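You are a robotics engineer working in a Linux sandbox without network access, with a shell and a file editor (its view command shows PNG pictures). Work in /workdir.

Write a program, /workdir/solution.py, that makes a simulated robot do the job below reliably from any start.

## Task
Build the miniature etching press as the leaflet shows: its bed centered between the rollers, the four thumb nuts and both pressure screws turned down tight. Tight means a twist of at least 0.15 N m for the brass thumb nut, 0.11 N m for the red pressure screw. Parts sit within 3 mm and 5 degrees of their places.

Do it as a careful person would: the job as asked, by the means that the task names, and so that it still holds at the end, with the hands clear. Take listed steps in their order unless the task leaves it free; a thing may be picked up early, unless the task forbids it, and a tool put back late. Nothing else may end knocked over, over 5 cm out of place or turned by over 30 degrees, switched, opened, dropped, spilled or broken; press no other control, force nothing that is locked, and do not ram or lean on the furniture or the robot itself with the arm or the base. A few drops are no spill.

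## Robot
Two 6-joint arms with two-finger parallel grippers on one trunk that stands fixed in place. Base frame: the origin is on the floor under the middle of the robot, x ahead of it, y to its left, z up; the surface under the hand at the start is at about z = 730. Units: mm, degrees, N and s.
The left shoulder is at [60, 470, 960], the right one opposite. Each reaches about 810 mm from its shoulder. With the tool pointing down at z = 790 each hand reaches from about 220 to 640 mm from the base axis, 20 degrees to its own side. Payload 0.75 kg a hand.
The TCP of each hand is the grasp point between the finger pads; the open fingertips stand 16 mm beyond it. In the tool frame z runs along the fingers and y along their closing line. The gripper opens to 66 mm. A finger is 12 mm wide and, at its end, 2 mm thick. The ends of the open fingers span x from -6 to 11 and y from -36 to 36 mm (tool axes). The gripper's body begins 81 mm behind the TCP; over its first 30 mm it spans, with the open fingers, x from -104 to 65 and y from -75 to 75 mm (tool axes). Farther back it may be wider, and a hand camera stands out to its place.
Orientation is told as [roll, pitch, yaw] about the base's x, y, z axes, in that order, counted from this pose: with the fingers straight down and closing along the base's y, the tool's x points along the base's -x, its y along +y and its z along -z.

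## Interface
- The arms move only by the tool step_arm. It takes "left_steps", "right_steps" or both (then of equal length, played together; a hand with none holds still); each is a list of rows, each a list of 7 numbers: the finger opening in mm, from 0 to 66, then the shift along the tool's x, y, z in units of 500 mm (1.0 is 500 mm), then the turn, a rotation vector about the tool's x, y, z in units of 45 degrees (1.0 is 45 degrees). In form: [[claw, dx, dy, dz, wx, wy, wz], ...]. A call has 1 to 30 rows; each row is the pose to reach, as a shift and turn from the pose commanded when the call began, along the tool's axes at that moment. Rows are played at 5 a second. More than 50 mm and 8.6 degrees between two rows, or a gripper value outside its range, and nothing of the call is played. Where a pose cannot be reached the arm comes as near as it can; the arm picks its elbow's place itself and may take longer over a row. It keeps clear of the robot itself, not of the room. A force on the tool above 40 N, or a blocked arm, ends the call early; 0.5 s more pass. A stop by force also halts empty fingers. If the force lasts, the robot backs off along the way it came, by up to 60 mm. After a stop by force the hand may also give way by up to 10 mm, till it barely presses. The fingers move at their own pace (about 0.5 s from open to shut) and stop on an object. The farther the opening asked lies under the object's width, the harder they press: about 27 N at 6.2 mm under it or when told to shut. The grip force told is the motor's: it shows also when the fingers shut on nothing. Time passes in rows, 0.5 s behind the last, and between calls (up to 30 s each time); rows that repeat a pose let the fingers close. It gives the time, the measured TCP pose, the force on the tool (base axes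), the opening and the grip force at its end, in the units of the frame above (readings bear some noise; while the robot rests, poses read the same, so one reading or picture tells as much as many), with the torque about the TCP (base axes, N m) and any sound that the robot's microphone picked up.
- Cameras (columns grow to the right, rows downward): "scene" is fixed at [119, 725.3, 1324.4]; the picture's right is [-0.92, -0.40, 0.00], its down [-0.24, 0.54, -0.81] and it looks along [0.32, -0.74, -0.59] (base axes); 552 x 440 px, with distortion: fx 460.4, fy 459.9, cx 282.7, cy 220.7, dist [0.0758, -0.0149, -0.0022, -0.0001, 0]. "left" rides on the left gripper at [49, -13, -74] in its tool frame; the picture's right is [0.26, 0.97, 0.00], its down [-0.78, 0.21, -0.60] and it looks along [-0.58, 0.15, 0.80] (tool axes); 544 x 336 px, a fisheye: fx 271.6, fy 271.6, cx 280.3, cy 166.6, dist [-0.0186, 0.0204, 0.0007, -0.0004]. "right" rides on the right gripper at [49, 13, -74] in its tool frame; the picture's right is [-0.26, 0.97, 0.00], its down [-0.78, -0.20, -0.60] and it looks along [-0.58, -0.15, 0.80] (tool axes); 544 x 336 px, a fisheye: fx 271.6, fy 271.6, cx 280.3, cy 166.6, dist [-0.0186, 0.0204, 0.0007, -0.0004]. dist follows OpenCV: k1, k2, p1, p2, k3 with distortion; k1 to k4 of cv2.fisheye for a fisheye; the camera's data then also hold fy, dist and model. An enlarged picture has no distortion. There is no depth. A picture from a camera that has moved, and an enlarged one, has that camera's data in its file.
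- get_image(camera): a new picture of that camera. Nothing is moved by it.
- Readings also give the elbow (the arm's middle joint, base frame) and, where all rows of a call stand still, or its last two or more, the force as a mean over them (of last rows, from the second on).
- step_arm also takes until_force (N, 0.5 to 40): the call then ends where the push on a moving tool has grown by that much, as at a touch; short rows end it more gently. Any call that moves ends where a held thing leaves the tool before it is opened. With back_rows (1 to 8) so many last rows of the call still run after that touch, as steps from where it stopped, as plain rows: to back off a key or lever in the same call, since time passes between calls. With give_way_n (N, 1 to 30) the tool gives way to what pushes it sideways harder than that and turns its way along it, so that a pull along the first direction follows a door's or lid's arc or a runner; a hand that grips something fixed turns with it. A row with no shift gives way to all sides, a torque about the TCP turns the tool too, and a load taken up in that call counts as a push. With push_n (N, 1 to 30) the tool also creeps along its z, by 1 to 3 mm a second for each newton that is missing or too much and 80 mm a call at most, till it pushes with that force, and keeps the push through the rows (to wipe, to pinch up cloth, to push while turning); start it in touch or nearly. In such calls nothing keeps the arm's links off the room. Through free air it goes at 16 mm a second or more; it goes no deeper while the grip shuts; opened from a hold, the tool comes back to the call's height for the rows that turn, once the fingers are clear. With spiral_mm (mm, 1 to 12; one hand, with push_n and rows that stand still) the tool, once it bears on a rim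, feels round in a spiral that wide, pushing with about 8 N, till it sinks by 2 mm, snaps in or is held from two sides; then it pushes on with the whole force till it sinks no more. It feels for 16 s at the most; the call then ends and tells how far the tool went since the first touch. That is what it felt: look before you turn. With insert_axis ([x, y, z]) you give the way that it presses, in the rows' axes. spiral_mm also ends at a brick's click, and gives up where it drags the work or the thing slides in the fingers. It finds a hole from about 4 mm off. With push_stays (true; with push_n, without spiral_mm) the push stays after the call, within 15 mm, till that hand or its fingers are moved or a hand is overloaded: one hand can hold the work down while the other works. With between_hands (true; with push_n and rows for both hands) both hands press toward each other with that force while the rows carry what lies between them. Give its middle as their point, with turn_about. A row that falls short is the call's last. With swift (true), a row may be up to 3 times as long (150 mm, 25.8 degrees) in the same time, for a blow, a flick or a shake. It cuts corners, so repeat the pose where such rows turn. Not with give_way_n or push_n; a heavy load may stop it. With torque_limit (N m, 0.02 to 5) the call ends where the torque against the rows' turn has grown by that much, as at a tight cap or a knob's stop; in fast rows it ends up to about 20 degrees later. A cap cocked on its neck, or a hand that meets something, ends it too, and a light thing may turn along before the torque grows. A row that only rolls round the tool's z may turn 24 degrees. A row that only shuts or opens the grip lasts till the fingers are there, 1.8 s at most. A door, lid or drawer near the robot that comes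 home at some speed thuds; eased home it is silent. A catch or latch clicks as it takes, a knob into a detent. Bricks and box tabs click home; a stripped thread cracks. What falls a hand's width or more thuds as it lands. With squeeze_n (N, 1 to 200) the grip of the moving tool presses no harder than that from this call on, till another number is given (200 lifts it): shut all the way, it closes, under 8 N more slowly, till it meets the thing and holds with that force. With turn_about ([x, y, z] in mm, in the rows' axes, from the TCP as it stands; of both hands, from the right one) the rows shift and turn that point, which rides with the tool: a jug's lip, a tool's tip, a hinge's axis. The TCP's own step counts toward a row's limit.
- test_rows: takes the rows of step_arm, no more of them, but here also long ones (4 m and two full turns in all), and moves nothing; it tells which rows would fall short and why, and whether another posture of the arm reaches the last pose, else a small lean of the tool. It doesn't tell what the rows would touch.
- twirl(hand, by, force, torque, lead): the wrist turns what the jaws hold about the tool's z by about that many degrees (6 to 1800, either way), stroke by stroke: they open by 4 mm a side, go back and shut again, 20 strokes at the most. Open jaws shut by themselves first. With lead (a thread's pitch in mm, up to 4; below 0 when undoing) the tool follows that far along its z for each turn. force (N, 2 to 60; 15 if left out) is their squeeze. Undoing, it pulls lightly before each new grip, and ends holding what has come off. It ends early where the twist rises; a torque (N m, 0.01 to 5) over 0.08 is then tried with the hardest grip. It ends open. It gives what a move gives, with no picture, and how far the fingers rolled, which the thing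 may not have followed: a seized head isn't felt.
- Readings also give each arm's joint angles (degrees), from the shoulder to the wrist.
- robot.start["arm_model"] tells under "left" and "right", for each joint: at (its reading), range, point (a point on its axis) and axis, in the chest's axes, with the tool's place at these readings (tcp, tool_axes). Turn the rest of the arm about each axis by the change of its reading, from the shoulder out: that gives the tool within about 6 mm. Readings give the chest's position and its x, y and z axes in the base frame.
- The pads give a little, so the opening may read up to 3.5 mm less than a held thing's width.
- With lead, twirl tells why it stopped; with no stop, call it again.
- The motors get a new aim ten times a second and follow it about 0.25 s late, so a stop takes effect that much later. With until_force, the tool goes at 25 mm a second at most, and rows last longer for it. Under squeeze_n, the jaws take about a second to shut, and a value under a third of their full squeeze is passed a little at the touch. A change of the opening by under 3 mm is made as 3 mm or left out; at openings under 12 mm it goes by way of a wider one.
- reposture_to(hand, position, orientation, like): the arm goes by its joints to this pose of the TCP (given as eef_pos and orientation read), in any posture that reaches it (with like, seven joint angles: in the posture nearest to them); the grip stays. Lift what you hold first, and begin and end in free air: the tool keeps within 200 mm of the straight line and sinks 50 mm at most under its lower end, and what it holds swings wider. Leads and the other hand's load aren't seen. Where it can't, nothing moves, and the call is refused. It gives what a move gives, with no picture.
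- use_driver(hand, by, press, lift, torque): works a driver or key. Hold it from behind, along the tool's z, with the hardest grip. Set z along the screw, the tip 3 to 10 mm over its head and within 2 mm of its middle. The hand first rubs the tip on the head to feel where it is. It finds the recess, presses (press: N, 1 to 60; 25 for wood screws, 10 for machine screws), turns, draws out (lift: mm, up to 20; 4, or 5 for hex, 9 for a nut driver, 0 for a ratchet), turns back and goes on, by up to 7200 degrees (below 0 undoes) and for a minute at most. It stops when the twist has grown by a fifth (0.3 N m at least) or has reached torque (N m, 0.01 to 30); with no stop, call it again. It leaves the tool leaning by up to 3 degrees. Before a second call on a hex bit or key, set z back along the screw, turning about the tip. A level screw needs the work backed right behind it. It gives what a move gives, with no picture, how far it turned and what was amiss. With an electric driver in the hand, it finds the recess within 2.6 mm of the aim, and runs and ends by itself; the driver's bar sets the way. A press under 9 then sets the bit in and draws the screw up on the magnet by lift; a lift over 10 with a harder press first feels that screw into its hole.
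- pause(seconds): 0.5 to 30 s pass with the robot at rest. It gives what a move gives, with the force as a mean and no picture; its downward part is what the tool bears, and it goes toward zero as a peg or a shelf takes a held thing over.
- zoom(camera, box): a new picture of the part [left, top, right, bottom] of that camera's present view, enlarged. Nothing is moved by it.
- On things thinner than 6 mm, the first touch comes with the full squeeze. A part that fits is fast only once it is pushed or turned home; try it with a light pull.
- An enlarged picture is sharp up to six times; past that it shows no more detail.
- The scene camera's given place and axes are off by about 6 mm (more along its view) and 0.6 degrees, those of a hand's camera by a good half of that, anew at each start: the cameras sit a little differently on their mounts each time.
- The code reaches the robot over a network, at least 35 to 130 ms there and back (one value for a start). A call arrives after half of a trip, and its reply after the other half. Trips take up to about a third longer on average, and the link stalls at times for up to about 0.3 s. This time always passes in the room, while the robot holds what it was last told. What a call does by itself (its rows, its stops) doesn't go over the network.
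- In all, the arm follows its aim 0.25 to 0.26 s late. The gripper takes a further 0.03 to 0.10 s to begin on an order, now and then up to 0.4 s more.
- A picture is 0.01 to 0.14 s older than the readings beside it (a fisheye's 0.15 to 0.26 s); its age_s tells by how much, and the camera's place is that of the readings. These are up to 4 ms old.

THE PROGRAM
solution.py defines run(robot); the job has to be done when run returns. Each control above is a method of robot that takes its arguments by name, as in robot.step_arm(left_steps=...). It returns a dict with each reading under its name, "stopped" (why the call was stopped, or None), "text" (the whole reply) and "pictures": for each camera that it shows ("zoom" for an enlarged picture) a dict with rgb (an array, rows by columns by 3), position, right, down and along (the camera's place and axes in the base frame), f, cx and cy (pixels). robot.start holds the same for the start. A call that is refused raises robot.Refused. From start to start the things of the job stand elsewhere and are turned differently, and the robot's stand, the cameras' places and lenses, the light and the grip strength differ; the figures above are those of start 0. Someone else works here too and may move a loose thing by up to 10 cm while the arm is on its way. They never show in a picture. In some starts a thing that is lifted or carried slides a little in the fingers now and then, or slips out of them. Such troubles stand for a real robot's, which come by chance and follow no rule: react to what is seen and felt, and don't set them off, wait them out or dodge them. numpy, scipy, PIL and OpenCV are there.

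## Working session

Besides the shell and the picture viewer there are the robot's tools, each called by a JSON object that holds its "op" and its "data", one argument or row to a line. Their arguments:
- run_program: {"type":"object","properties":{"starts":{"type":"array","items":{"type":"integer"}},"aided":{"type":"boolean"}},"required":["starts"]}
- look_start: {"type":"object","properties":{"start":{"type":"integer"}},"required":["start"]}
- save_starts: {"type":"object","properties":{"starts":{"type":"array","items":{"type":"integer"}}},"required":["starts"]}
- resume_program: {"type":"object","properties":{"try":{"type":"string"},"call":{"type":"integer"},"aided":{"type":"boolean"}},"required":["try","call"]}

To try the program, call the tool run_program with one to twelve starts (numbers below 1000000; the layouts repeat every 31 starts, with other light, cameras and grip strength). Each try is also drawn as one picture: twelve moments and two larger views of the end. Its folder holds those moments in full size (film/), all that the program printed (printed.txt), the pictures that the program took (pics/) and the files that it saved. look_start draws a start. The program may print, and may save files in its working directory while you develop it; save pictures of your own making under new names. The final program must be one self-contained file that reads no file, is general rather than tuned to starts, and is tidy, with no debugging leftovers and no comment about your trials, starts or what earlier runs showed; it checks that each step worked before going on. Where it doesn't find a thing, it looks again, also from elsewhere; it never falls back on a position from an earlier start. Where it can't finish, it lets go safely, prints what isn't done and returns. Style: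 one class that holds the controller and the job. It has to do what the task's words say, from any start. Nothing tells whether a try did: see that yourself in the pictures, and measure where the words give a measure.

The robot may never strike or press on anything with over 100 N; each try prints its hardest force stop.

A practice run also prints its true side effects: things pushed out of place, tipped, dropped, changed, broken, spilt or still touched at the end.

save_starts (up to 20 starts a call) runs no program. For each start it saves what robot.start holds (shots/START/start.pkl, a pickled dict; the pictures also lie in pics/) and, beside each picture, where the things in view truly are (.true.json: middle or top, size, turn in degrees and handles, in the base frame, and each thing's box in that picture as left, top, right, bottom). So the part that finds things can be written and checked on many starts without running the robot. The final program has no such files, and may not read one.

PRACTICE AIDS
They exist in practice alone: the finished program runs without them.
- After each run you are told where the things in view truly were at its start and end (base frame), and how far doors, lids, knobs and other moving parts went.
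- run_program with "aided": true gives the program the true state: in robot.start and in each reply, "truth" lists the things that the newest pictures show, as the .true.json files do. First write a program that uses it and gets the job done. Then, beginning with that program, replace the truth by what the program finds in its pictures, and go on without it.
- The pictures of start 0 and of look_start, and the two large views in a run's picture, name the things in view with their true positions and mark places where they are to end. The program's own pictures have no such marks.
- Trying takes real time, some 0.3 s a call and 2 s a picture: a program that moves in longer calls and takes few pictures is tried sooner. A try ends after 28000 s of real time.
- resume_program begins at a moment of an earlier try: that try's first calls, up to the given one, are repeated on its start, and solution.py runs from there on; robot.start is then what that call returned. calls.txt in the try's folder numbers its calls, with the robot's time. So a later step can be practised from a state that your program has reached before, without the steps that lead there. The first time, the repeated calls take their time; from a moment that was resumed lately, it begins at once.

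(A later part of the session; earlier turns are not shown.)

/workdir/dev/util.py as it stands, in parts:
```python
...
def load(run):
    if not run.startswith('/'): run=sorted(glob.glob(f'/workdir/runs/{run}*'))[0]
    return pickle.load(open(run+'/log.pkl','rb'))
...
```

```bash
cd /workdir; cat src/f_plan.py
```

```text
    # ------------------------------------------------------------ choosing grasps

    def strain(self, arm, tool):
        """How awkward a tool pose is for the arm; infinite where it is out of reach."""
        if tool[2, 2] > -.62 or not self.reaches(arm, tool):
            return np.inf
        joints = inverse(arm.side, tool)
        return ((angle(-tool[:3, 2], UP) / 22) ** 2 + max(0., norm(wrist(arm.side, tool)) - 560) / 25
                + (joints[3] / 70) ** 2 + (joints[5] / 160) ** 4)

    def is_free(self, arm, tool, opening, thing, margin=2.5):
        """Whether the hand can come straight down to this pose without touching anything but the thing."""
        hand = hand_shape(round(opening))
        if apply(tool, hand.corners)[:, 2].min() < TABLE + .5 or gap(hand, self.aim(arm, tool), PLATFORM, np.eye(4), 7) < 6:
            return False
        return all(gap(hand, shift(z=up) @ tool, other.kind.shape, other.pose, margin + 1) > margin
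                   for other in self.things if other is not thing and (thing is None or other.host is not thing)
                   and norm(other.pose[:2, 3] - tool[:2, 3]) < 250
                   for up in (0, 20, 45))

    def easiest(self, arm, tools, opening, thing, margin=2.5, bound=np.inf):
        """The least awkward of the tool poses that is free, with its cost."""
        for cost, tool in sorted(((self.strain(arm, tool), tool) for tool in tools), key=lambda option: option[0])[:30]:
            if cost < bound and self.is_free(arm, tool, opening, thing, margin):
                return cost, tool
        return np.inf, None

    def easiest_goal(self, arm, thing, grip, width, goals, bound=np.inf):
        """Of the goals, each a cost and a pose, the one that a thing held like this is best brought to."""
        best = None
        for extra, goal in goals:
            if extra < bound:
                tools = [goal @ turn @ inv(grip) for turn in thing.kind.alike]
                cost, tool = self.easiest(arm, tools, width + 5, thing, .5, bound - extra)
                if tool is not None:
                    bound, best = extra + cost, tool @ grip
        return (np.inf if best is None else bound), best

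    def plan(self, thing, choices, goals):
        """The best way to take a thing so that it can be brought to one of the goals."""
        options, best = [], Record(cost=np.inf)
        for arm, grasp in product(self.arms, choices):
            tools = [thing.pose @ turn @ grasp.tool for turn in thing.kind.alike]
            options.append((grasp.cost + min(self.strain(arm, tool) for tool in tools), arm, grasp, tools))
        for least, arm, grasp, tools in sorted(options, key=lambda option: option[0]):
            if least >= best.cost:
                break
            cost, tool = self.easiest(arm, tools, min(grasp.width + 14, 66), thing)
            if tool is not None:
                cost += grasp.cost
                cost += self.easiest_goal(arm, thing, grasp.grip, grasp.width, goals, best.cost - cost)[0]
                if cost < best.cost:
                    best = Record(cost=cost, arm=arm, thing=thing, width=grasp.width, tool=inv(thing.pose) @ tool, grip=grasp.grip)
        return best

    def room_for(self, thing):
        """For each cell of the table: how far it is from other things, from unseen ground and from the frame's ways."""
        free = cv2.morphologyEx(self.bare.astype(np.uint8), cv2.MORPH_CLOSE, np.ones((3, 3), np.uint8))
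        for other in sorted(self.things, key=lambda other: other is not thing):
            outline = cv2.convexHull(cells_of(apply(other.pose, other.kind.shape.corners))[:, ::-1].astype(np.int32))
            cv2.fillConvexPoly(free, outline, int(other is thing))
        x, y = self.frame.pose[:2, 3]
        (_, low), (far, high) = cells_of(np.array([[0, min(y, -25) - 95], [x + 105, max(y, 0) + 85]]))
        free[:far, low:high] = 0
        return cv2.distanceTransform(free, cv2.DIST_L2, 5) * CELL

    def resting_places(self, thing):
        """Free poses to put a thing aside in, each with a cost: upright, or else lying so that it can be stood up next."""
        kind, goals, room = thing.kind, [], self.room_for(thing)
        if kind is SCREW:
            goals = [(0., holder.pose @ hole.pose) for holder in self.loose(BLOCK) for hole in self.free_holes(holder, thing)]
        spots = np.array(list(product(range(260, 620, 20), range(-480, 481, 20), [TABLE])))
        away = np.min([np.linalg.norm((spots - shoulder(side))[:, :2], axis=1) for side in (-1, home_side(kind))], axis=0)
        for rest in kind.rests[kind is SCREW:]:
            for turn in range(0, 360, 360 if kind is NUT and rest[2, 2] > .9 else 30) if rest[2, 2] > -.9 else ():
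                pose = rot('z', turn) @ rest
                cells = cells_of(spots[:, None] + apply(pose, edges(kind.shape, 16.)[0]))
                free = room[cells[..., 0], cells[..., 1]].min(1)
                costs = np.maximum(np.abs(away - 400) - 65, 0) / 25 + np.maximum(45 - free, 0) / 10 + 1e3 * (free < 16)
                for side in 1, -1:
                    for k in np.argsort(costs + 1e3 * (spots[:, 1] * side < 0))[:3]:
                        if costs[k] < 1e3 and spots[k, 1] * side > 0:
                            awry = abs(wrap(heading(pose[:2, 2]) - heading(shoulder(side) - spots[k])))
                            goals.append((costs[k] + (0 if rest[2, 2] > .9 else 30 + awry / 15), shift(*spots[k]) @ pose))
        return sorted(goals, key=lambda goal: goal[0])

    def free_holes(self, holder, screw):
        return [hole for hole in HOLES if all(other is screw or norm((holder.pose @ hole.pose - other.pose)[:3, 3]) > 15
                                              for other in self.loose(SCREW))]

    # ------------------------------------------------------------ taking and letting go

    def hover(self, arm, tool, thing):
        """Brings the hand near a grasp, with the thing in view."""
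        for back in 70, 55, 40, 25:
            pose = self.drawn_in(arm, shift(z=70 - back) @ tool @ shift(z=-back))
            if self.is_free(arm, pose, arm.opening, thing):
                break
        self.travel(arm, pose)

    def close_in(self, plan):
        """Brings the open fingers round a thing as planned, by sight."""
        arm, thing, before = plan.arm, plan.thing, plan.thing.pose
        arm.opening = min(plan.width + 14, 66)
        self.hover(arm, before @ plan.tool, thing)
        for attempt in range(6):
            if not self.see(arm, thing, 3 if attempt else 18):
                self.forget(thing)
                raise RuntimeError('the %s is not where it was' % thing.kind.name)
            if not attempt:
                self.scan(arm)
            tool = nearest_alike(thing.kind, thing.pose, before) @ plan.tool
            if not self.is_free(arm, tool, arm.opening, thing, 1.):
                raise RuntimeError('there is no room for the fingers')
            if attempt and norm((tool - self.tool(arm))[:2, 3]) < .9 + .2 * attempt:
                break
            top = apply(thing.pose, thing.kind.shape.corners * [1, thing.kind is not WHEEL, 1])[:, 2].max()
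            clear = min(top + 4 - apply(tool, [0, 0, 16])[2], 22)
            self.hop(arm, shift(z=clear) @ tool, share=.6 if attempt else 1.)
        if self.sink(arm, (self.tool(arm) - tool)[2, 3]) > 2.5:
            raise RuntimeError('the fingers met something')

    def take(self, plan):
        """Grasps a thing as planned, lifts it and measures how it sits in the fingers."""
        arm, thing = plan.arm, plan.thing
        self.close_in(plan)
        self.set_opening(arm, 0)
        if abs(self.width(arm) - plan.width + 1) > 3:
            if thing.host is not self.frame:
                self.forget(thing)
            raise RuntimeError('the grasp missed')
        arm.held, arm.span, thing.host = thing, self.width(arm), None
        arm.grip = aligned(nearest_alike(thing.kind, inv(self.tool(arm)) @ thing.pose, plan.grip), plan.grip[1, :3], [0, 1, 0])
        arm.grip[1, 3] = plan.grip[1, 3]
        self.doubt[arm.slots, arm.slots] += np.eye(6) * .15
        self.rise(arm, 40)
        self.check_hold(arm, 4)

    def holds(self, arm):
        return arm.held is not None and abs(self.width(arm) - arm.span) < 4

    def check_hold(self, arm, doubt=1.):
        if not (self.holds(arm) and (self.see_held(arm, doubt) or self.see_held(arm, 12))):
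            raise RuntimeError('the part has slipped')

    def let_go(self, arm):
        """Opens the fingers a little and draws them straight up."""
        thing, arm.held = arm.held, None
        thing.pose = self.tool(arm) @ arm.grip
        self.set_opening(arm, min(arm.span + 9, 66))
        self.rise(arm, 40)

    def put_aside(self, arm):
        """Sets the held thing down on a free spot, a screw in its block if it can."""
        thing = arm.held
        _, arm.goal = self.easiest_goal(arm, thing, arm.grip, arm.span, self.resting_places(thing))
        if arm.goal is None:
            raise RuntimeError('there is no place to put the %s' % thing.kind.name)
        if thing.kind is SCREW and arm.goal[2, 2] > .9:
            holder = self.loose(BLOCK)[0]
            self.insert(arm, holder, min(HOLES, key=lambda hole: norm((holder.pose @ hole.pose - arm.goal)[:3, 3])))
        else:
            self.travel(arm, shift(z=60) @ arm.goal @ inv(arm.grip))
            self.check_hold(arm)
            self.hop(arm, shift(z=8) @ arm.goal @ inv(arm.grip))
            self.sink(arm, (self.tool(arm) @ arm.grip - arm.goal)[2, 3] + 2, 3)
        self.let_go(arm)
        thing.pose = placed(arm.goal, [*thing.pose[:2, 3], arm.goal[2, 3]])
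        if not self.see(arm, thing, 8):
            self.forget(thing)

    def plan_relay(self, thing):
        return self.plan(thing, thing.kind.handles or thing.kind.grasps, self.resting_places(thing))

    def relay(self, things):
        """Moves whichever of the things is easiest to a better place."""
        plan = min((self.plan_relay(thing) for thing in things), key=lambda plan: plan.cost)
        if plan.cost == np.inf:
            raise RuntimeError('the %s is out of reach' % things[0].kind.name)
        self.take(plan)
        self.put_aside(plan.arm)

    # ------------------------------------------------------------ bringing the frame into reach

    def stretch(self, frame):
        """How far a wrist must be from its shoulder to work at all seats; a hand may lean a little unless it has to screw."""
        return max(norm(apply(frame @ seat.pose, [0, 0, seat.entry + HAND + 15]) - shoulder(home_side(seat.kind))) - lean
                   for seats, lean in ((LAID, 12), (SCREWED, 0)) for seat in seats)

    def in_the_way(self, start, way, margin):
        """The things that the frame would come near on a straight way."""
        poses = [shift(*np.multiply(way, share)) @ start for share in np.linspace(0, 1, int(norm(way) / 40) + 2)]
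        return [thing for thing in self.things if thing is not self.frame and thing.host is not self.frame and any(
            gap(FRAME.shape, pose, thing.kind.shape, thing.pose, margin + 1) < margin for pose in poses
            if norm((pose - thing.pose)[:2, 3]) < 130 + thing.kind.shape.radius)]

    def hemmed_in(self, way):
        """The things that would be much harder to take once the frame has gone that way and the press is built."""
        near = [thing for thing in self.things if thing.kind.handles and not thing.host
                and norm((thing.pose - self.frame.pose)[:2, 3] - way) < 170 + thing.kind.shape.radius]
        now, things = [self.plan_relay(thing).cost for thing in near], self.things
        self.things = things + [a_thing(seat.kind, seat.pose, self.frame) for seat in LAID + SCREWED if seat.kind is not LOWER]
        self.belief[12:14] += way
        self.settle()
        then = [self.plan_relay(thing).cost for thing in near]
        self.things = things
        self.belief[12:14] -= way
        self.settle()
        return [thing for thing, before, after in zip(near, now, then) if after > before + 3]

    def station(self, start):
        """How good the best place to work is that the frame can be shoved to sideways, and its y."""
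        options = [(max(self.stretch(shift(y=way) @ start), EASY) + abs(way) / 20 + 6 * (way != 0), way)
                   for way in [0, *range(-240, -7, 4), *range(8, 241, 4)]]
        for cost, way in sorted(options):
            first = np.sign(way) * 8
            if way == 0 or all(thing.kind.handles for thing in self.in_the_way(shift(y=first) @ start, (0, way - first), 12)):
                return cost, start[1, 3] + way

    def nearest_x(self):
        """How near the robot the frame is best brought, without leaving the table."""
        edge = MAP_CORNER[0] + CELL * np.argmax(self.bare.sum(1) > self.bare.sum(1).max() / 3)
        options = [(self.station(placed(self.frame.pose, [x, self.frame.pose[1, 3], TABLE]))[0] - x / 4, x)
                   for x in {max(x, edge + 50) for x in (TOW_END, 298, 284, 270)}]
        return min(min(options)[1], self.frame.pose[0, 3])

    def handle_for(self, way):
        """The arm, its opening and the tool's pose in the frame's axes with which to move the frame along x or y."""
        if way[0]:
            tools = grasps((68.1 if self.frame.pose[0, 3] + way[0] < TOW_END - 1 else -68.1, 0, 32), 26, 90, (0, -10, 10))
        else:
            side = -np.sign(way[1])
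            tools = grasps((0, side * 59, 21), 66, 90, (side * 23, side * 30, side * 40))
        start = self.frame.pose
        ends = start, shift(*way) @ start
        options = [(grasp.cost + sum(self.strain(arm, end @ grasp.tool) for end in ends), arm, grasp) for arm, grasp in product(self.arms, tools)]
        for cost, arm, grasp in sorted(options, key=lambda option: option[0]):
            if (cost < np.inf and self.is_free(arm, start @ grasp.tool, grasp.width, None)
                    and self.is_free(arm, ends[1] @ grasp.tool, grasp.width, self.frame)):
                return arm, grasp.width, grasp.tool
        raise RuntimeError('the frame is out of reach')

    def drive(self, arm, way, lift):
        """Forces the tool along a level line in short steps, steering the soft arm by where it has got to."""
        start, ahead, command = self.tool(arm)[:3, 3], unit([*way, 0]), shift(z=lift) @ arm.command
        for _ in range(int(norm(way) / 10) + 8):
            off = self.tool(arm)[:3, 3] - start
            left = norm(way) - off @ ahead
            if left < 2:
                break
            off -= ahead * (off @ ahead)
            ease = 0 if lift else np.clip(.5 * (self.reading[arm.name + '_ft_force'][2] + 1) - .4 * off[2], -5, 7)
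            command = shift(*(ahead * min(max(left, 5), 11) - off * [.6, .6, 0] + ease * UP)) @ command
            self.play(arm, [blend(arm.command, command, .5), command])

    def move_frame(self, way):
        """Tows the frame by a wall, easing its weight, or shoves it sideways with both fingertips."""
        arm, arm.opening, handle = self.handle_for(way)
        towing = way[0] != 0
        self.travel(arm, self.drawn_in(arm, shift(z=110) @ self.frame.pose @ handle))
        self.scan(arm)
        if not self.see(arm, self.frame, 15) or self.in_the_way(self.frame.pose, way, 9):
            raise RuntimeError("the frame's way isn't clear")
        tool = self.frame.pose @ handle
        self.hop(arm, self.drawn_in(arm, shift(z=80) @ tool), 20)
        for _ in range(2):
            self.hop(arm, shift(z=25) @ tool, 70, .6)
        if self.sink(arm, (self.tool(arm) - tool)[2, 3]) > 4:
            raise RuntimeError('the fingers met the frame')
        try:
            if towing:
                self.set_opening(arm, 0)
            self.drive(arm, way + unit(way) * (0 if towing else 6), 17 if towing else 0)
        finally:
            moved, arm.droop = (self.tool(arm) - tool)[:2, 3], DROOP
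            self.glide(arm, [shift(*-unit(way) * (0 if towing else 6)) @ self.tool(arm)], 15)
            if towing:
                self.set_opening(arm, 26)
            self.rise(arm, 100)
            self.belief[12:14] += moved
            self.settle()
            self.loosen_frame(20, 15)
            self.see_frame(arm, 20, range(-24, 25, 6))

    def bring_frame(self, axis, goal):
        """Clears the frame's way and moves it to that x or y."""
        for _ in range(16):
            for kind in self.missing():
                self.look_for(kind)
            way = np.eye(2)[axis] * (goal - self.frame.pose[axis, 3])
            if norm(way) < 6 or axis == 0 and way[0] > 0:
                way = np.zeros(2)
            elif axis == 0 and goal < TOW_END < self.frame.pose[0, 3] - 20:
                way[0] += TOW_END - goal
            blockers = [thing for thing in self.in_the_way(self.frame.pose, way, 14) if thing.kind.handles] or self.hemmed_in(way)
            if blockers:
                self.relay(blockers)
            elif way.any():
                self.move_frame(way)
            else:
                return
        raise RuntimeError("the frame didn't come")

    # ------------------------------------------------------------ putting parts in place

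    def miss(self, arm, host, seat):
        """How far the held part is shifted and turned from its place, in the base's axes."""
        place, pose = self.place_for(arm, host, seat), self.tool(arm) @ arm.grip
        return np.r_[(pose - place)[:3, 3], untwist(nearest_alike(seat.kind, pose, place) @ inv(place))[3:]]

    def place_for(self, arm, host, seat):
        return nearest_alike(seat.kind, host.pose @ seat.pose, arm.goal)

    def over(self, arm, host, seat, height):
        """The tool's pose with the held part so high over its place."""
        return shift(z=height) @ self.place_for(arm, host, seat) @ inv(arm.grip)

    def lower_in(self, arm, host, seat):
        """Lowers the held part lightly; the plain roller and the upper bearings have to pass each other's ends."""
        for height in sorted({max(seat.entry - 4, seat.drop), seat.drop}, reverse=True):
            if seat.kind is UPPER and height == seat.drop:
                self.play(arm, [shift(y=2.5 * np.sign(seat.pose[1, 3])) @ arm.command])
            if self.sink(arm, self.miss(arm, host, seat)[2] - height, 3) > 1.8:
                return False
        return seat.kind is not ROLLER or abs(self.miss(arm, host, seat)[1]) < .8

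    def insert(self, arm, host, seat):
        """Lines the held part up by sight and lowers it lightly, anew each time it lands on an edge."""
        low = (host.pose @ seat.pose)[2, 3] + seat.entry + seat.kind.shape.corners[:, 2].min()
        rise = max(30., apply(host.pose, host.kind.shape.corners)[:, 2].max() + 3 - low)
        self.travel(arm, self.drawn_in(arm, self.over(arm, host, seat, seat.entry + rise + 10)))
        for attempt in range(20):
            if attempt < 2 or attempt % 3 == 0:
                self.check_hold(arm)
                if not self.see(arm, host, 2 if attempt else 12):
                    raise RuntimeError("the %s can't be seen" % host.kind.name)
            miss = self.miss(arm, host, seat)
            if attempt and norm(miss[:2]) < 1.1 and miss[2] < seat.entry + 10 and norm(miss[3:]) < 2:
                if self.lower_in(arm, host, seat):
                    return
                self.rise(arm, max(seat.entry + 6 - self.miss(arm, host, seat)[2], 0))
            if not attempt and rise > 30:
                self.hop(arm, self.drawn_in(arm, self.over(arm, host, seat, seat.entry + rise - 15)), 20)
            self.hop(arm, self.over(arm, host, seat, seat.entry + 3), rise, .5 if attempt else 1.)
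        raise RuntimeError("the %s doesn't go in" % seat.kind.name)

    def fetch(self, seat):
        """Takes a part for the seat in hand, after moving it to a handier place if need be."""
        goals = [(0., shift(z=seat.drop) @ self.frame.pose @ seat.pose)]
        for _ in range(6):
            for arm in self.arms:
                if arm.held:
                    _, arm.goal = self.easiest_goal(arm, arm.held, arm.grip, arm.span, goals, 8)
                    if arm.held.kind is seat.kind and arm.goal is not None:
                        return arm
                    self.put_aside(arm)
            if seat.kind in self.missing():
                self.look_for(seat.kind)
            things = [thing for thing in self.things if thing.kind is seat.kind and not thing.done]
            things = [thing for thing in things if thing.host is self.frame] or things
            if not things:
                raise RuntimeError("a %s can't be found" % seat.kind.name)
            plans = [plan for plan in (self.plan(thing, seat.kind.grasps, goals) for thing in things) if plan.cost < 6]
            if plans:
                self.take(min(plans, key=lambda plan: plan.cost - plan.thing.pose[1, 3] * seat.pose[1, 3] / 2000))
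            else:
                self.relay(things)
        raise RuntimeError("a %s can't be taken" % seat.kind.name)

    def is_seated(self, arm, thing, seat):
        """Looks at a part in the frame, from other sides too if need be, and tells whether it is in its place."""
        for turn in None, -60, 30, -20:
            if turn is not None:
                self.travel(arm, self.vantage(arm, thing.pose[:3, 3], 230, turn * arm.side))
            thing.seat = nearest_alike(seat.kind, seat.pose, thing.seat)
            if self.see(arm, self.frame, 3 if turn is None else 10) and self.see_seated(arm, thing, 4.):
                if norm((thing.seat - seat.pose)[:3, 3] / seat.slack) < 1 and difference(seat.kind, thing.seat, seat.pose)[1] < 3.5:
                    return True
        if not self.see_seated(arm, thing, 15):
            self.forget(thing)
        return False

    def lay(self, seat):
        """Puts a part in its place and checks that it has stayed there."""
        arm = self.fetch(seat)
        thing = arm.held
        self.insert(arm, self.frame, seat)
        self.let_go(arm)
        thing.host, thing.seat = self.frame, inv(self.frame.pose) @ thing.pose
        thing.done = self.is_seated(arm, thing, seat)
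        if not thing.done:
            raise RuntimeError("the %s isn't down in its place" % seat.kind.name)
```

```bash
cd /workdir; cat src/g_job.py; cat build.sh; cat dev/harness.py 2>/dev/null | head -120; cat dev/full.py; ls dev
```

```text
    # ------------------------------------------------------------ turning nuts and screws down

    def roll(self, arm, degrees, pace=23., sinking=0., **options):
        """Sets the opening, then rolls the tool about its own axis; tells whether a rising twist ended that."""
        turns = np.linspace(0, degrees, int(abs(degrees) / pace) + 2)
        rows = [[float(arm.opening), 0, 0, sinking / 500, 0, 0, turn / 45] for turn in turns]
        reply = self.call('step_arm', **{arm.name + '_steps': rows}, **options)
        try:
            self.follow(arm, arm.command @ shift(z=sinking) @ rot('z', degrees), reply)
        except RuntimeError:
            if not re.search('torque grew|left the tool', reply['stopped'] or ''):
                raise
        return 'torque grew' in (reply['stopped'] or '')

    def roll_left(self, arm):
        """How far the wrist can still turn a thread down."""
        return STROKE / 2 + arm.side * self.read_joints(arm)[5]

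    def reach_head(self, thing):
        plan = self.plan(thing, thing.kind.grasps, [(0., thing.pose)])
        if plan.cost == np.inf:
            raise RuntimeError('the %s is out of reach' % thing.kind.name)
        self.close_in(plan)
        return plan.arm

    def wind_back(self, arm, thing, seat, lift=0.):
        """Opens the fingers, rolls back for the next stroke and sees that they still stand round the head."""
        grasp = thing.kind.grasps[0]
        arm.opening = grasp.width + 13
        self.roll(arm, self.roll_left(arm) - STROKE, sinking=-lift)
        if self.see_seated(arm, thing, 3.):
            off = apply(inv(thing.pose) @ self.tool(arm), [0, 0, 16]) - apply(grasp.tool, [0, 0, 16])
            if norm(off[:2]) < 4 and (seat.pose - thing.seat)[2, 3] - 4 < off[2] < 4 and angle(-self.tool(arm)[:3, 2], UP) < 4:
                if off[2] > 1:
                    self.sink(arm, off[2], 0)
                return arm
        self.rise(arm, 40)
        return self.reach_head(thing)

    def twist_by(self, arm, degrees):
        """Rolls on a little and gives the torque against that, the wrist's own friction included."""
        self.roll(arm, degrees, 4)
        return self.reading[arm.name + '_moment'][2]

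    def tighten(self, arm, kind, opening):
        """Turns a head on till the fingers slip on it, and tells whether that twist was enough.

        No torque stop is used here, since the hand swings back after one and would loosen the thread.
        """
        idle, twists = np.mean([self.twist_by(arm, 6) for _ in range(3)]), []
        arm.opening = opening
        for _ in range(15):
            against = self.twist_by(arm, 6) - idle
            if twists or against > .08:
                twists.append(against)
            if len(twists) == 3:
                break
        self.set_opening(arm, kind.grasps[0].width + 13)
        return len(twists) == 3 and np.mean(sorted(twists)[1:]) > 1.15 * kind.tight

    def turn_down(self, arm, thing, seat):
        """Turns a nut or screw down with a light grip till it bears, then tightens it."""
        light, bears = thing.kind.grasps[0].width - 4, False
        openings = iter([light - .5] * 2 * (thing.kind is SCREW))
        for _ in range(20):
            height, push = (thing.seat - seat.pose)[2, 3], 0.
            if bears and height < 4:
                if self.tighten(arm, thing.kind, next(openings, 0)):
                    return arm
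                bears = False
            elif self.roll_left(arm) > 40:
                arm.opening, push = light, 1.2 * (height > 5)
                bears = self.roll(arm, self.roll_left(arm), sinking=push, torque_limit=.08)
            arm = self.wind_back(arm, thing, seat, 0 if bears else push)
        raise RuntimeError("the %s doesn't come tight" % thing.kind.name)

    def sitter(self, seat):
        """The part that stands on this seat's thread, if any."""
        return next((thing for thing in self.things if thing.kind is seat.kind and thing.host is self.frame
                     and norm((thing.seat - seat.pose)[:2, 3]) < 4 and angle(thing.seat[:3, 2], UP) < 8), None)

    def screw_on(self, seat):
        """Sets a nut or screw on its thread, with the camera facing the frame, and turns it down tight."""
        thing = self.sitter(seat)
        if thing:
            arm = self.reach_head(thing)
        else:
            arm, place = self.fetch(seat), self.frame.pose @ seat.pose
            outward = (place - self.frame.pose)[:3, 3] * [1, 1, 0]
            arm.goal = min((place @ turn @ inv(arm.grip) for turn in SPINS),
                           key=lambda tool: self.strain(arm, tool) + angle(tool[:3, 0], outward) / 45) @ arm.grip
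            self.insert(arm, self.frame, seat)
            thing, arm.held = arm.held, None
            thing.host, thing.seat = self.frame, shift(z=seat.drop) @ seat.pose
            self.settle()
            if norm((self.tool(arm) - thing.pose)[:2, 3]) > 3 or angle(-self.tool(arm)[:3, 2], UP) > 3:
                arm = self.wind_back(arm, thing, seat)
        arm = self.turn_down(arm, thing, seat)
        self.rise(arm, 40)
        thing.done = self.is_seated(arm, thing, seat)
        if not thing.done:
            raise RuntimeError("the %s isn't down in its place" % seat.kind.name)

    # ------------------------------------------------------------ the job

    def recover(self, arm):
        """Gets a hand up and clear after something went wrong; it keeps only a part that it still holds."""
        if arm.held and not self.holds(arm):
            arm.held.pose = self.tool(arm) @ arm.grip
            self.forget(arm.held)
            arm.held = None
        if not arm.held and arm.opening < self.width(arm) + 3:
            self.set_opening(arm, min(self.width(arm) + 8, 66))
        if self.lowest(arm, self.tool(arm)) < CLEAR:
            self.rise(arm, CLEAR - self.lowest(arm, self.tool(arm)))

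    def persist(self, step, *arguments, tries=6):
        """Does a step, anew from a safe state whenever it goes wrong, and halfway also with a fresh look at the table."""
        for attempt in range(tries):
            try:
                for arm in self.arms if attempt else ():
                    self.recover(arm)
                if attempt == 2 and self.things:
                    self.view_frame(self.right if self.left.held else self.left)
                if attempt == 3 and self.things and not any(arm.held for arm in self.arms):
                    self.things = [thing for thing in self.things if thing is self.frame or thing.host is self.frame]
                    self.survey()
                return step(*arguments)
            except (RuntimeError, ValueError, self.robot.Refused) as error:
                trouble = self.failed(error)
        raise RuntimeError(trouble)

    def failed(self, error):
        return error

    def place_frame(self):
        """Brings the frame to where both hands reach it with the fingers straight down."""
        self.bring_frame(0, self.nearest_x())
        self.bring_frame(1, self.station(self.frame.pose)[1])

    def withdraw(self, arm):
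        """Sets down what a hand still holds and takes it well away."""
        if arm.held:
            self.put_aside(arm)
        self.park(arm)

    def build(self):
        """Does the steps in the leaflet's order, and tells what is left undone."""
        steps = [('find the frame', self.calibrate), ('find the parts', self.survey), ('bring the frame into reach', self.place_frame)]
        steps += [('put in a ' + seat.kind.name, self.lay, seat) for seat in LAID]
        steps += [('turn down a ' + seat.kind.name, self.screw_on, seat) for seat in SCREWED]
        try:
            while steps:
                self.persist(*steps[0][1:])
                steps.pop(0)
        except RuntimeError as error:
            print('Stopped: %s. Not done: %s.' % (error, '; '.join(step[0] for step in steps)))
        for arm in self.arms:
            try:
                self.recover(arm)
                self.persist(self.withdraw, arm, tries=3)
            except RuntimeError as error:
                print('The %s hand is not clear: %s.' % (arm.name, error))


def run(robot):
    PressBuilder(robot).build()
#!/bin/sh
cd /workdir; cat src/[a-z]_*.py > dev/lib.py
if [ -n "$1" ]; then cat dev/lib.py dev/harness.py dev/$1.py > solution.py; else cp dev/lib.py solution.py; fi
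python3 -m py_compile solution.py


# ================================================================ DEV
import pickle, time
np.set_printoptions(precision=2, suppress=True, linewidth=220)
class Dev(PressBuilder):
    def __init__(s, robot, path=None):
        if path: s.robot = robot; s.reading = robot.start; s.restore('/workdir/runs/%s.pkl' % path)
        else: super().__init__(robot); s.log = []; s.n = 0
        s.rec('start', {}, robot.start)
    def rec(s, name, kw, r):
        d = {k: v for k, v in r.items() if k != 'pictures'}
        d['pics'] = {c: {**{k: v for k, v in p.items() if k != 'rgb'}, 'png': cv2.imencode('.png', np.ascontiguousarray(p['rgb'][:, :, ::-1]))[1]} for c, p in (r.get('pictures') or {}).items()}
        s.log.append((s.n, name, kw, d, dict(belief=s.belief.copy(), arms={a.name: dict(eye=a.eye, command=a.command, droop=a.droop.copy(), grip=a.grip) for a in s.arms})))
    def call(s, control, **kw):
        t = time.time(); r = super().call(control, **kw); s.n += 1; s.rec(control, kw, r); s.log[-1][3]['real'] = time.time() - t
        if r.get('stopped') and 'torque_limit' not in kw: print(s.n, 'STOP', control, r['stopped']); s.note(s.n, 'STOP', r['stopped'])
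        for l in r['text'].split('\n'):
            if re.search('sound|heard|thud|crack|click', l): s.note(s.n, 'SOUND', l)
        return r
    def save(s): pickle.dump(s.log, open('log.pkl', 'wb'))
    def show(s, a, tag=''):
        L = s.reading; h = a.name
        print(s.n, tag, 't', L['t'], 'tool', s.tool(a)[:3, 3], 'dq', s.read_joints(a) - inverse(a.side, a.command), 'F', L[h + '_ft_force'], 'w', L[h + '_gripper_width'], L[h + '_gripper_force'])
    def draw(s, view, items, text=''):
        im = (255 * (view.rgb / 255.) ** .75).astype(np.uint8)
        for k, (shape, pose, bl) in enumerate(items):
            p, _, _ = visible(view, shape, pose, bl, 4)
            if len(p):
                for u in project(view, apply(pose, p)): cv2.circle(im, (int(u[0] * 16), int(u[1] * 16)), 12, [(255, 0, 0), (255, 255, 0), (255, 0, 255)][k % 3], -1, cv2.LINE_AA, 4)
        cv2.putText(im, text, (4, 20), 0, .65, (0, 0, 0), 4); cv2.putText(im, text, (4, 20), 0, .65, (255, 255, 0), 1)
        cv2.imwrite('v%04d.jpg' % s.n, im[:, :, ::-1])
    def trace(s, arm, view, found, thing, patch, results):
        if thing.kind is REST: s.note(s.n, 'rest options', [('%.2f %.2f' % (r[0], r[1].score), [k.cradle for k in r[3]]) for r in results if r[2].kind is REST])
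        t = '%s s%.2f n%d b%.2f i%.2f t%.2f w%.2f' % (thing.kind.name[:9], found.score, len(found.points), found.bare, found.inside, found.tint, found.whole)
        s.note(s.n, 'id', t, thing.pose[:3, 3]); s.draw(view, [(thing.shape, found.pose, s.blockers(arm, thing))], t)
    def absorb(s, arm, found, thing):
        old = s.camera(arm) @ found.pose
        c = super().absorb(arm, found, thing)
        s.note(s.n, 'absorb', arm.name, thing.kind.name, 'score %.2f chi %.1f' % (found.score, c), 'inn', untwist(inv(thing.pose) @ old), s.belief[arm.slots], s.belief[12:] if thing is s.frame else '')
        s.log[-1][4].setdefault('fits', []).append((arm.name, thing.kind.name, found.pose, found.information, found.score, s.read_joints(arm)))
        return c
    def note(s, *a):
        with open('notes.txt', 'a') as f: print(*a, file=f)
    def trace_held(s, arm, view, found):
        t = 'held %s s%.2f n%d' % (arm.held.kind.name[:9], found.score, len(found.points))
        s.note(s.n, t, 'change', untwist(inv(arm.grip) @ arm.eye @ found.pose), 'pos', (arm.eye @ found.pose)[:3, 3], 'w', s.width(arm))
        s.draw(view, [(arm.held.kind.shape, found.pose, s.blockers(arm, arm.held))], t)
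    def recognise(s, arm, view, thing, poses, doubt, tilt=2.):
        f = super().recognise(arm, view, thing, poses, doubt, tilt)
        if f.score and (thing.host or any(thing is t for t in s.things)):
            t = '%s s%.2f n%d t%.2f b%.2f' % (thing.kind.name, f.score, len(f.points), f.tint, f.bare)
            if f.good or s.knows(thing): s.draw(view, [(thing.shape, f.pose, s.blockers(arm, thing))], t)
            s.note(s.n, 'see' if f.good else 'NOT SEEN', t, untwist(inv(poses[0]) @ s.camera(arm) @ f.pose))
        return f
    def hop(s, arm, pose, *a, **k):
        super().hop(arm, pose, *a, **k)
        s.note(s.n, 'hop err', (s.tool(arm) - pose)[:3, 3], untwist(inv(pose) @ s.tool(arm))[3:], 'droop', arm.droop)
    def sink(s, arm, depth, *a):
        p = s.tool(arm); r = super().sink(arm, depth, *a)
        s.note(s.n, 'sink %.1f short %.1f' % (depth, r), 'moved', (s.tool(arm) - p)[:3, 3], 'F', s.reading[arm.name + '_ft_force']); return r
    def take(s, plan):
        s.note(s.n, '-- take', plan.arm.name, plan.thing.kind.name, plan.thing.pose[:3, 3], 'cost %.1f' % plan.cost, 'tilt %.0f' % angle(-(plan.thing.pose @ plan.tool)[:3, 2], UP), 't', s.reading['t']); super().take(plan)
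    def put_aside(s, arm):
        s.note(s.n, '-- aside', arm.held.kind.name); super().put_aside(arm); s.note(s.n, 'put at', arm.goal[:3, 3])
    def move_frame(s, way):
        s.note(s.n, '-- move frame', way); super().move_frame(way); s.note(s.n, 'frame at', s.belief[12:])
    def insert(s, arm, host, seat):
        s.note(s.n, '-- insert', arm.name, seat.kind.name, seat.pose[:3, 3], 't', s.reading['t']); super().insert(arm, host, seat); s.note(s.n, 'inserted', s.miss(arm, host, seat))
    def failed(s, error):
        import traceback
        s.note(s.n, '!!!! FAILED', repr(error), 't', s.reading['t'], [f.name for f in traceback.extract_tb(error.__traceback__)][1:]); print(s.n, 'once more:', error); return error
    def persist(s, step, *a, **k):
        r = super().persist(step, *a, **k); s.mark(step.__name__ + ' ' + (a[0].kind.name if a and hasattr(a[0], 'kind') else '')); return r
    def roll(s, arm, deg, *a, **k):
        r = super().roll(arm, deg, *a, **k); R = s.reading; h = arm.name
        s.note(s.n, 'roll %.0f op %.0f' % (deg, arm.opening), a, k.get('torque_limit', ''), 't %.0f' % R['t'], 'tip', apply(inv(s.frame.pose) @ s.tool(arm), [0, 0, 16]), 'left %.0f' % s.roll_left(arm), 'F', R[h + '_ft_force'], 'Mz', R[h + '_moment'][2], 'w', R[h + '_gripper_width'], R[h + '_gripper_force'], R['stopped'] or '')
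        return r
    def rise(s, arm, h):
        p = s.tool(arm); super().rise(arm, h); out = unit([*wrist(arm.side, p)[:2], 0]); d = (s.tool(arm) - p)[:3, 3]
        s.note(s.n, 'rise %.0f' % h, np.array([d @ out, d @ np.cross(UP, out), d[2]]))
    def see_seated(s, arm, thing, doubt):
        r = super().see_seated(arm, thing, doubt)
        if thing.host is s.frame: s.note(s.n, 'see_seated', r, thing.kind.name, thing.seat[:3, 3], 'tilt %.1f' % angle(thing.seat[:3, 2], UP))
        return r
    def is_seated(s, arm, thing, seat):
        r = super().is_seated(arm, thing, seat)
        s.note(s.n, 'seated', r, seat.kind.name, (thing.seat - seat.pose)[:3, 3], '%.1f' % difference(seat.kind, thing.seat, seat.pose)[1]); return r
    def tighten(s, arm, kind, opening):
        s.tw = []; r = super().tighten(arm, kind, opening)
        s.note(s.n, 'tighten', r, kind.name, opening, 'idle', np.array(s.tw[:3]), np.array(s.tw[3:]) - np.mean(s.tw[:3])); return r
    def twist_by(s, arm, degrees):
        r = super().twist_by(arm, degrees); s.tw.append(r); return r
    def mark(s, name):
        state = {k: v for k, v in s.__dict__.items() if k not in ('robot', 'log', 'reading')}
        class Pk(pickle.Pickler):
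            def persistent_id(self, o): return IDS.get(id(o))
        with open('state_%d.pkl' % s.n, 'wb') as f: Pk(f).dump(state)
        s.note(s.n, '==== MARK', name, 't', s.reading['t'])
    def restore(s, path):
        class Un(pickle.Unpickler):
            def persistent_load(self, k): return NAMED[k]
        s.__dict__.update(Un(open(path, 'rb')).load()); s.log = []
NAMED = {k.name: k for k in KINDS}; NAMED.update({'seat%d' % i: t for i, t in enumerate(LAID + SCREWED + HOLES)}); IDS = {id(v): k for k, v in NAMED.items()}
def run(robot):
    s=Dev(robot)
    try: s.build()
    finally: s.save()
base.py
c1.py
calls.py
chk.py
dims.py
dims2.py
e1.py
e2.py
e3.py
e4.py
ed.py
f1.py
f2.py
full.py
geo.py
harness.py
hops.py
hops2.py
k1.py
k2.py
k3.py
lib.py
m0.py
masks.py
nt.sh
offall.sh
offplan.py
pp.py
refit.py
replay.py
rises.py
state.py
t1.py
t2.py
topmap.py
util.py
vis.py
x1.py
x10.py
x11.py
x12.py
x13.py
x14.py
x15.py
x16.py
x2.py
x3.py
x4.py
x5.py
x6.py
x7.py
x8.py
x9.py
```

```bash
cd /workdir; ls runs | tail -30; ls runs/039_start1 | head -20
```

```text
027_start5
028_start5
029_start5
030_start5
031_start5
032_start5
033_start5
034_start5
035_start5
036_start5
037_start0
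037_start1
037_start16
037_start4
037_start5
037_start9
038_start13
038_start14
038_start19
038_start2
038_start3
038_start4
038_start7
038_start9
039_start0
039_start1
039_start17
039_start3
039_start4
039_start9
calls.txt
film
film.png
log.pkl
notes.txt
pics
printed.txt
solution.py
state_1003.pkl
state_1115.pkl
state_1178.pkl
state_1261.pkl
state_1329.pkl
state_1398.pkl
state_1401.pkl
state_1404.pkl
state_185.pkl
state_225.pkl
state_264.pkl
state_326.pkl
```

```bash
cd /workdir; cat dev/nt.sh dev/pp.py dev/calls.py dev/refit.py dev/ed.py dev/x15.py; python3 - <<'E'
import pickle
L=pickle.load(open('runs/039_start1/log.pkl','rb'))
print(len(L), L[700][3].keys())
E
```

```text
#!/bin/sh
# notes of run $1 between calls $2 and $3 (brief unless $4)
awk -v a=$2 -v b=$3 '{n=($1+0>0)?$1+0:n} n>=a&&n<=b' runs/$1/notes.txt | if [ -z "$4" ]; then grep -v "absorb\|roll -"; else cat; fi | sed 's/np.float64//g; s/  */ /g' | cut -c1-${W:-190}
# pp.py run:n,n,n run:n ... -> pics/a.png (overlay if there is one, 'r' suffix = raw)
import sys,os; sys.path.insert(0,'/workdir/dev')
from util import *
ims=[];lab=[]
for a in sys.argv[1:]:
    run,ns=a.split(':'); P=None
    for n in ns.split(','):
        f=f'/workdir/runs/{run}/v{int(n.rstrip("r")):04d}.jpg'
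        if not n.endswith('r') and os.path.exists(f): im=cv2.imread(f)[:,:,::-1].copy()
        else:
            k=int(n.rstrip('r')); P=P or load(run); im=(255*(pics([e for e in P if k-8<=e[0]<=k])[k]['rgb']/255.)**.75).astype(np.uint8)
        cv2.putText(im,run[-3:]+':'+n,(4,im.shape[0]-8),0,.7,(0,255,255),2); ims.append(im)
mont(ims,cols=int(os.environ.get('C',3)),scale=float(os.environ.get('S',.7)))
import sys; sys.path.insert(0,'/workdir/dev')
from util import *
np.set_printoptions(precision=2,suppress=True,linewidth=200)
L=load(sys.argv[1]); a,b=int(sys.argv[2]),int(sys.argv[3]); hand=sys.argv[4] if len(sys.argv)>4 else None
for n,name,kw,d,c in L:
    if a<=n<=b and name not in('zoom','get_image','start'):
        h=hand or kw.get('hand') or ('left' if 'left_steps' in kw else 'right')
        k={x:(np.array(y[-1]) *[1,500,500,500,45,45,45],len(y)) if 'steps' in x else y for x,y in kw.items() if x not in('hand','like')}
        txt=[l for l in d['text'].split('\n') if not l.startswith(('left_','right_','t:','chest'))]
        print(n,name,h,k,'\n    ',d['t'],d[h+'_eef_pos'],d[h+'_orientation'],'F',d[h+'_ft_force'],'M',d[h+'_moment'],'w',d[h+'_gripper_width'],d[h+'_gripper_force'],'q',d[h+'_joint angles'],' '.join(txt)[:600])
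import sys,glob; sys.path.insert(0,'/workdir/dev')
exec(open('/workdir/dev/lib.py').read()); exec(open('/workdir/dev/harness.py').read())
from util import load,pics,mont
class Off(Dev):
    def note(s,*a): print(*a)
    def draw(s,view,items,text=''):
        im = (255 * (view.rgb / 255.) ** .75).astype(np.uint8)
        for k, (shape, pose, bl) in enumerate(items):
            p, _, _ = visible(view, shape, pose, bl, 4)
            for u in project(view, apply(pose, p)) if len(p) else (): cv2.circle(im, (int(u[0] * 16), int(u[1] * 16)), 12, [(255, 0, 0), (255, 255, 0), (255, 0, 255)][k % 3], -1, cv2.LINE_AA, 4)
        cv2.putText(im, text, (4, 20), 0, .65, (0, 0, 0), 4); cv2.putText(im, text, (4, 20), 0, .65, (255, 255, 0), 1); IMS.append(im)
IMS=[]; _L={}
def at(run,mark,n,held=None):
    """state at picture call n; held = kind held by the picture's arm"""
    d=sorted(glob.glob(f"/workdir/runs/{run}*"))[0]
    if run not in _L: _L[run]=load(run)
    L=_L[run]; s=Off.__new__(Off); s.restore(d+f'/state_{mark}.pkl' if isinstance(mark,int) else '/workdir/runs/'+mark+'.pkl')
    e=[e for e in L if e[0]==n][0]; p=pics([x for x in L if n-6<=x[0]<=n])[n]
    s.reading=p['read']; s.belief=e[4]['belief'].copy(); s.n=n; s.log=[e]; arm=s.left if p['cam']=='left' else s.right
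    arm.grip=e[4]['arms'][arm.name]['grip']
    if held:
        arm.held=min((t for t in s.things if t.kind is held and not t.done),key=lambda t:0); arm.held.host=None
    s.settle()
    return s,arm,make_view(p)
def edit(p,*pairs):
    p='/workdir/'+p; s=open(p).read()
    for a,b in pairs:
        if isinstance(a,tuple):
            i=s.index(a[0]); j=s.index(a[1],i) if a[1] else len(s); s=s[:i]+b+s[j:]
        else:
            assert a in s,(p,a); s=s.replace(a,b)
    open(p,'w').write(s)
def run(robot):
    s=Dev(robot,'028_start5/state_490')
    try:
        for seat in SCREWED[3],SCREWED[2],SCREWED[4]:
            s.persist(s.screw_on,seat,tries=2)
    except RuntimeError as e: print('gave up',e)
    finally: s.save()
1405 dict_keys(['stopped', 'text', 't', 'left_eef_pos', 'left_orientation', 'left_ft_force', 'left_moment', 'left_gripper_width', 'left_gripper_force', 'left_joint angles', 'left_elbow', 'right_eef_pos', 'right_orientation', 'right_ft_force', 'right_moment', 'right_gripper_width', 'right_gripper_force', 'right_joint angles', 'right_elbow', "left joints allow a turn about the tool's z of", 'chest position', 'chest axes', 'pics', 'real'])
```

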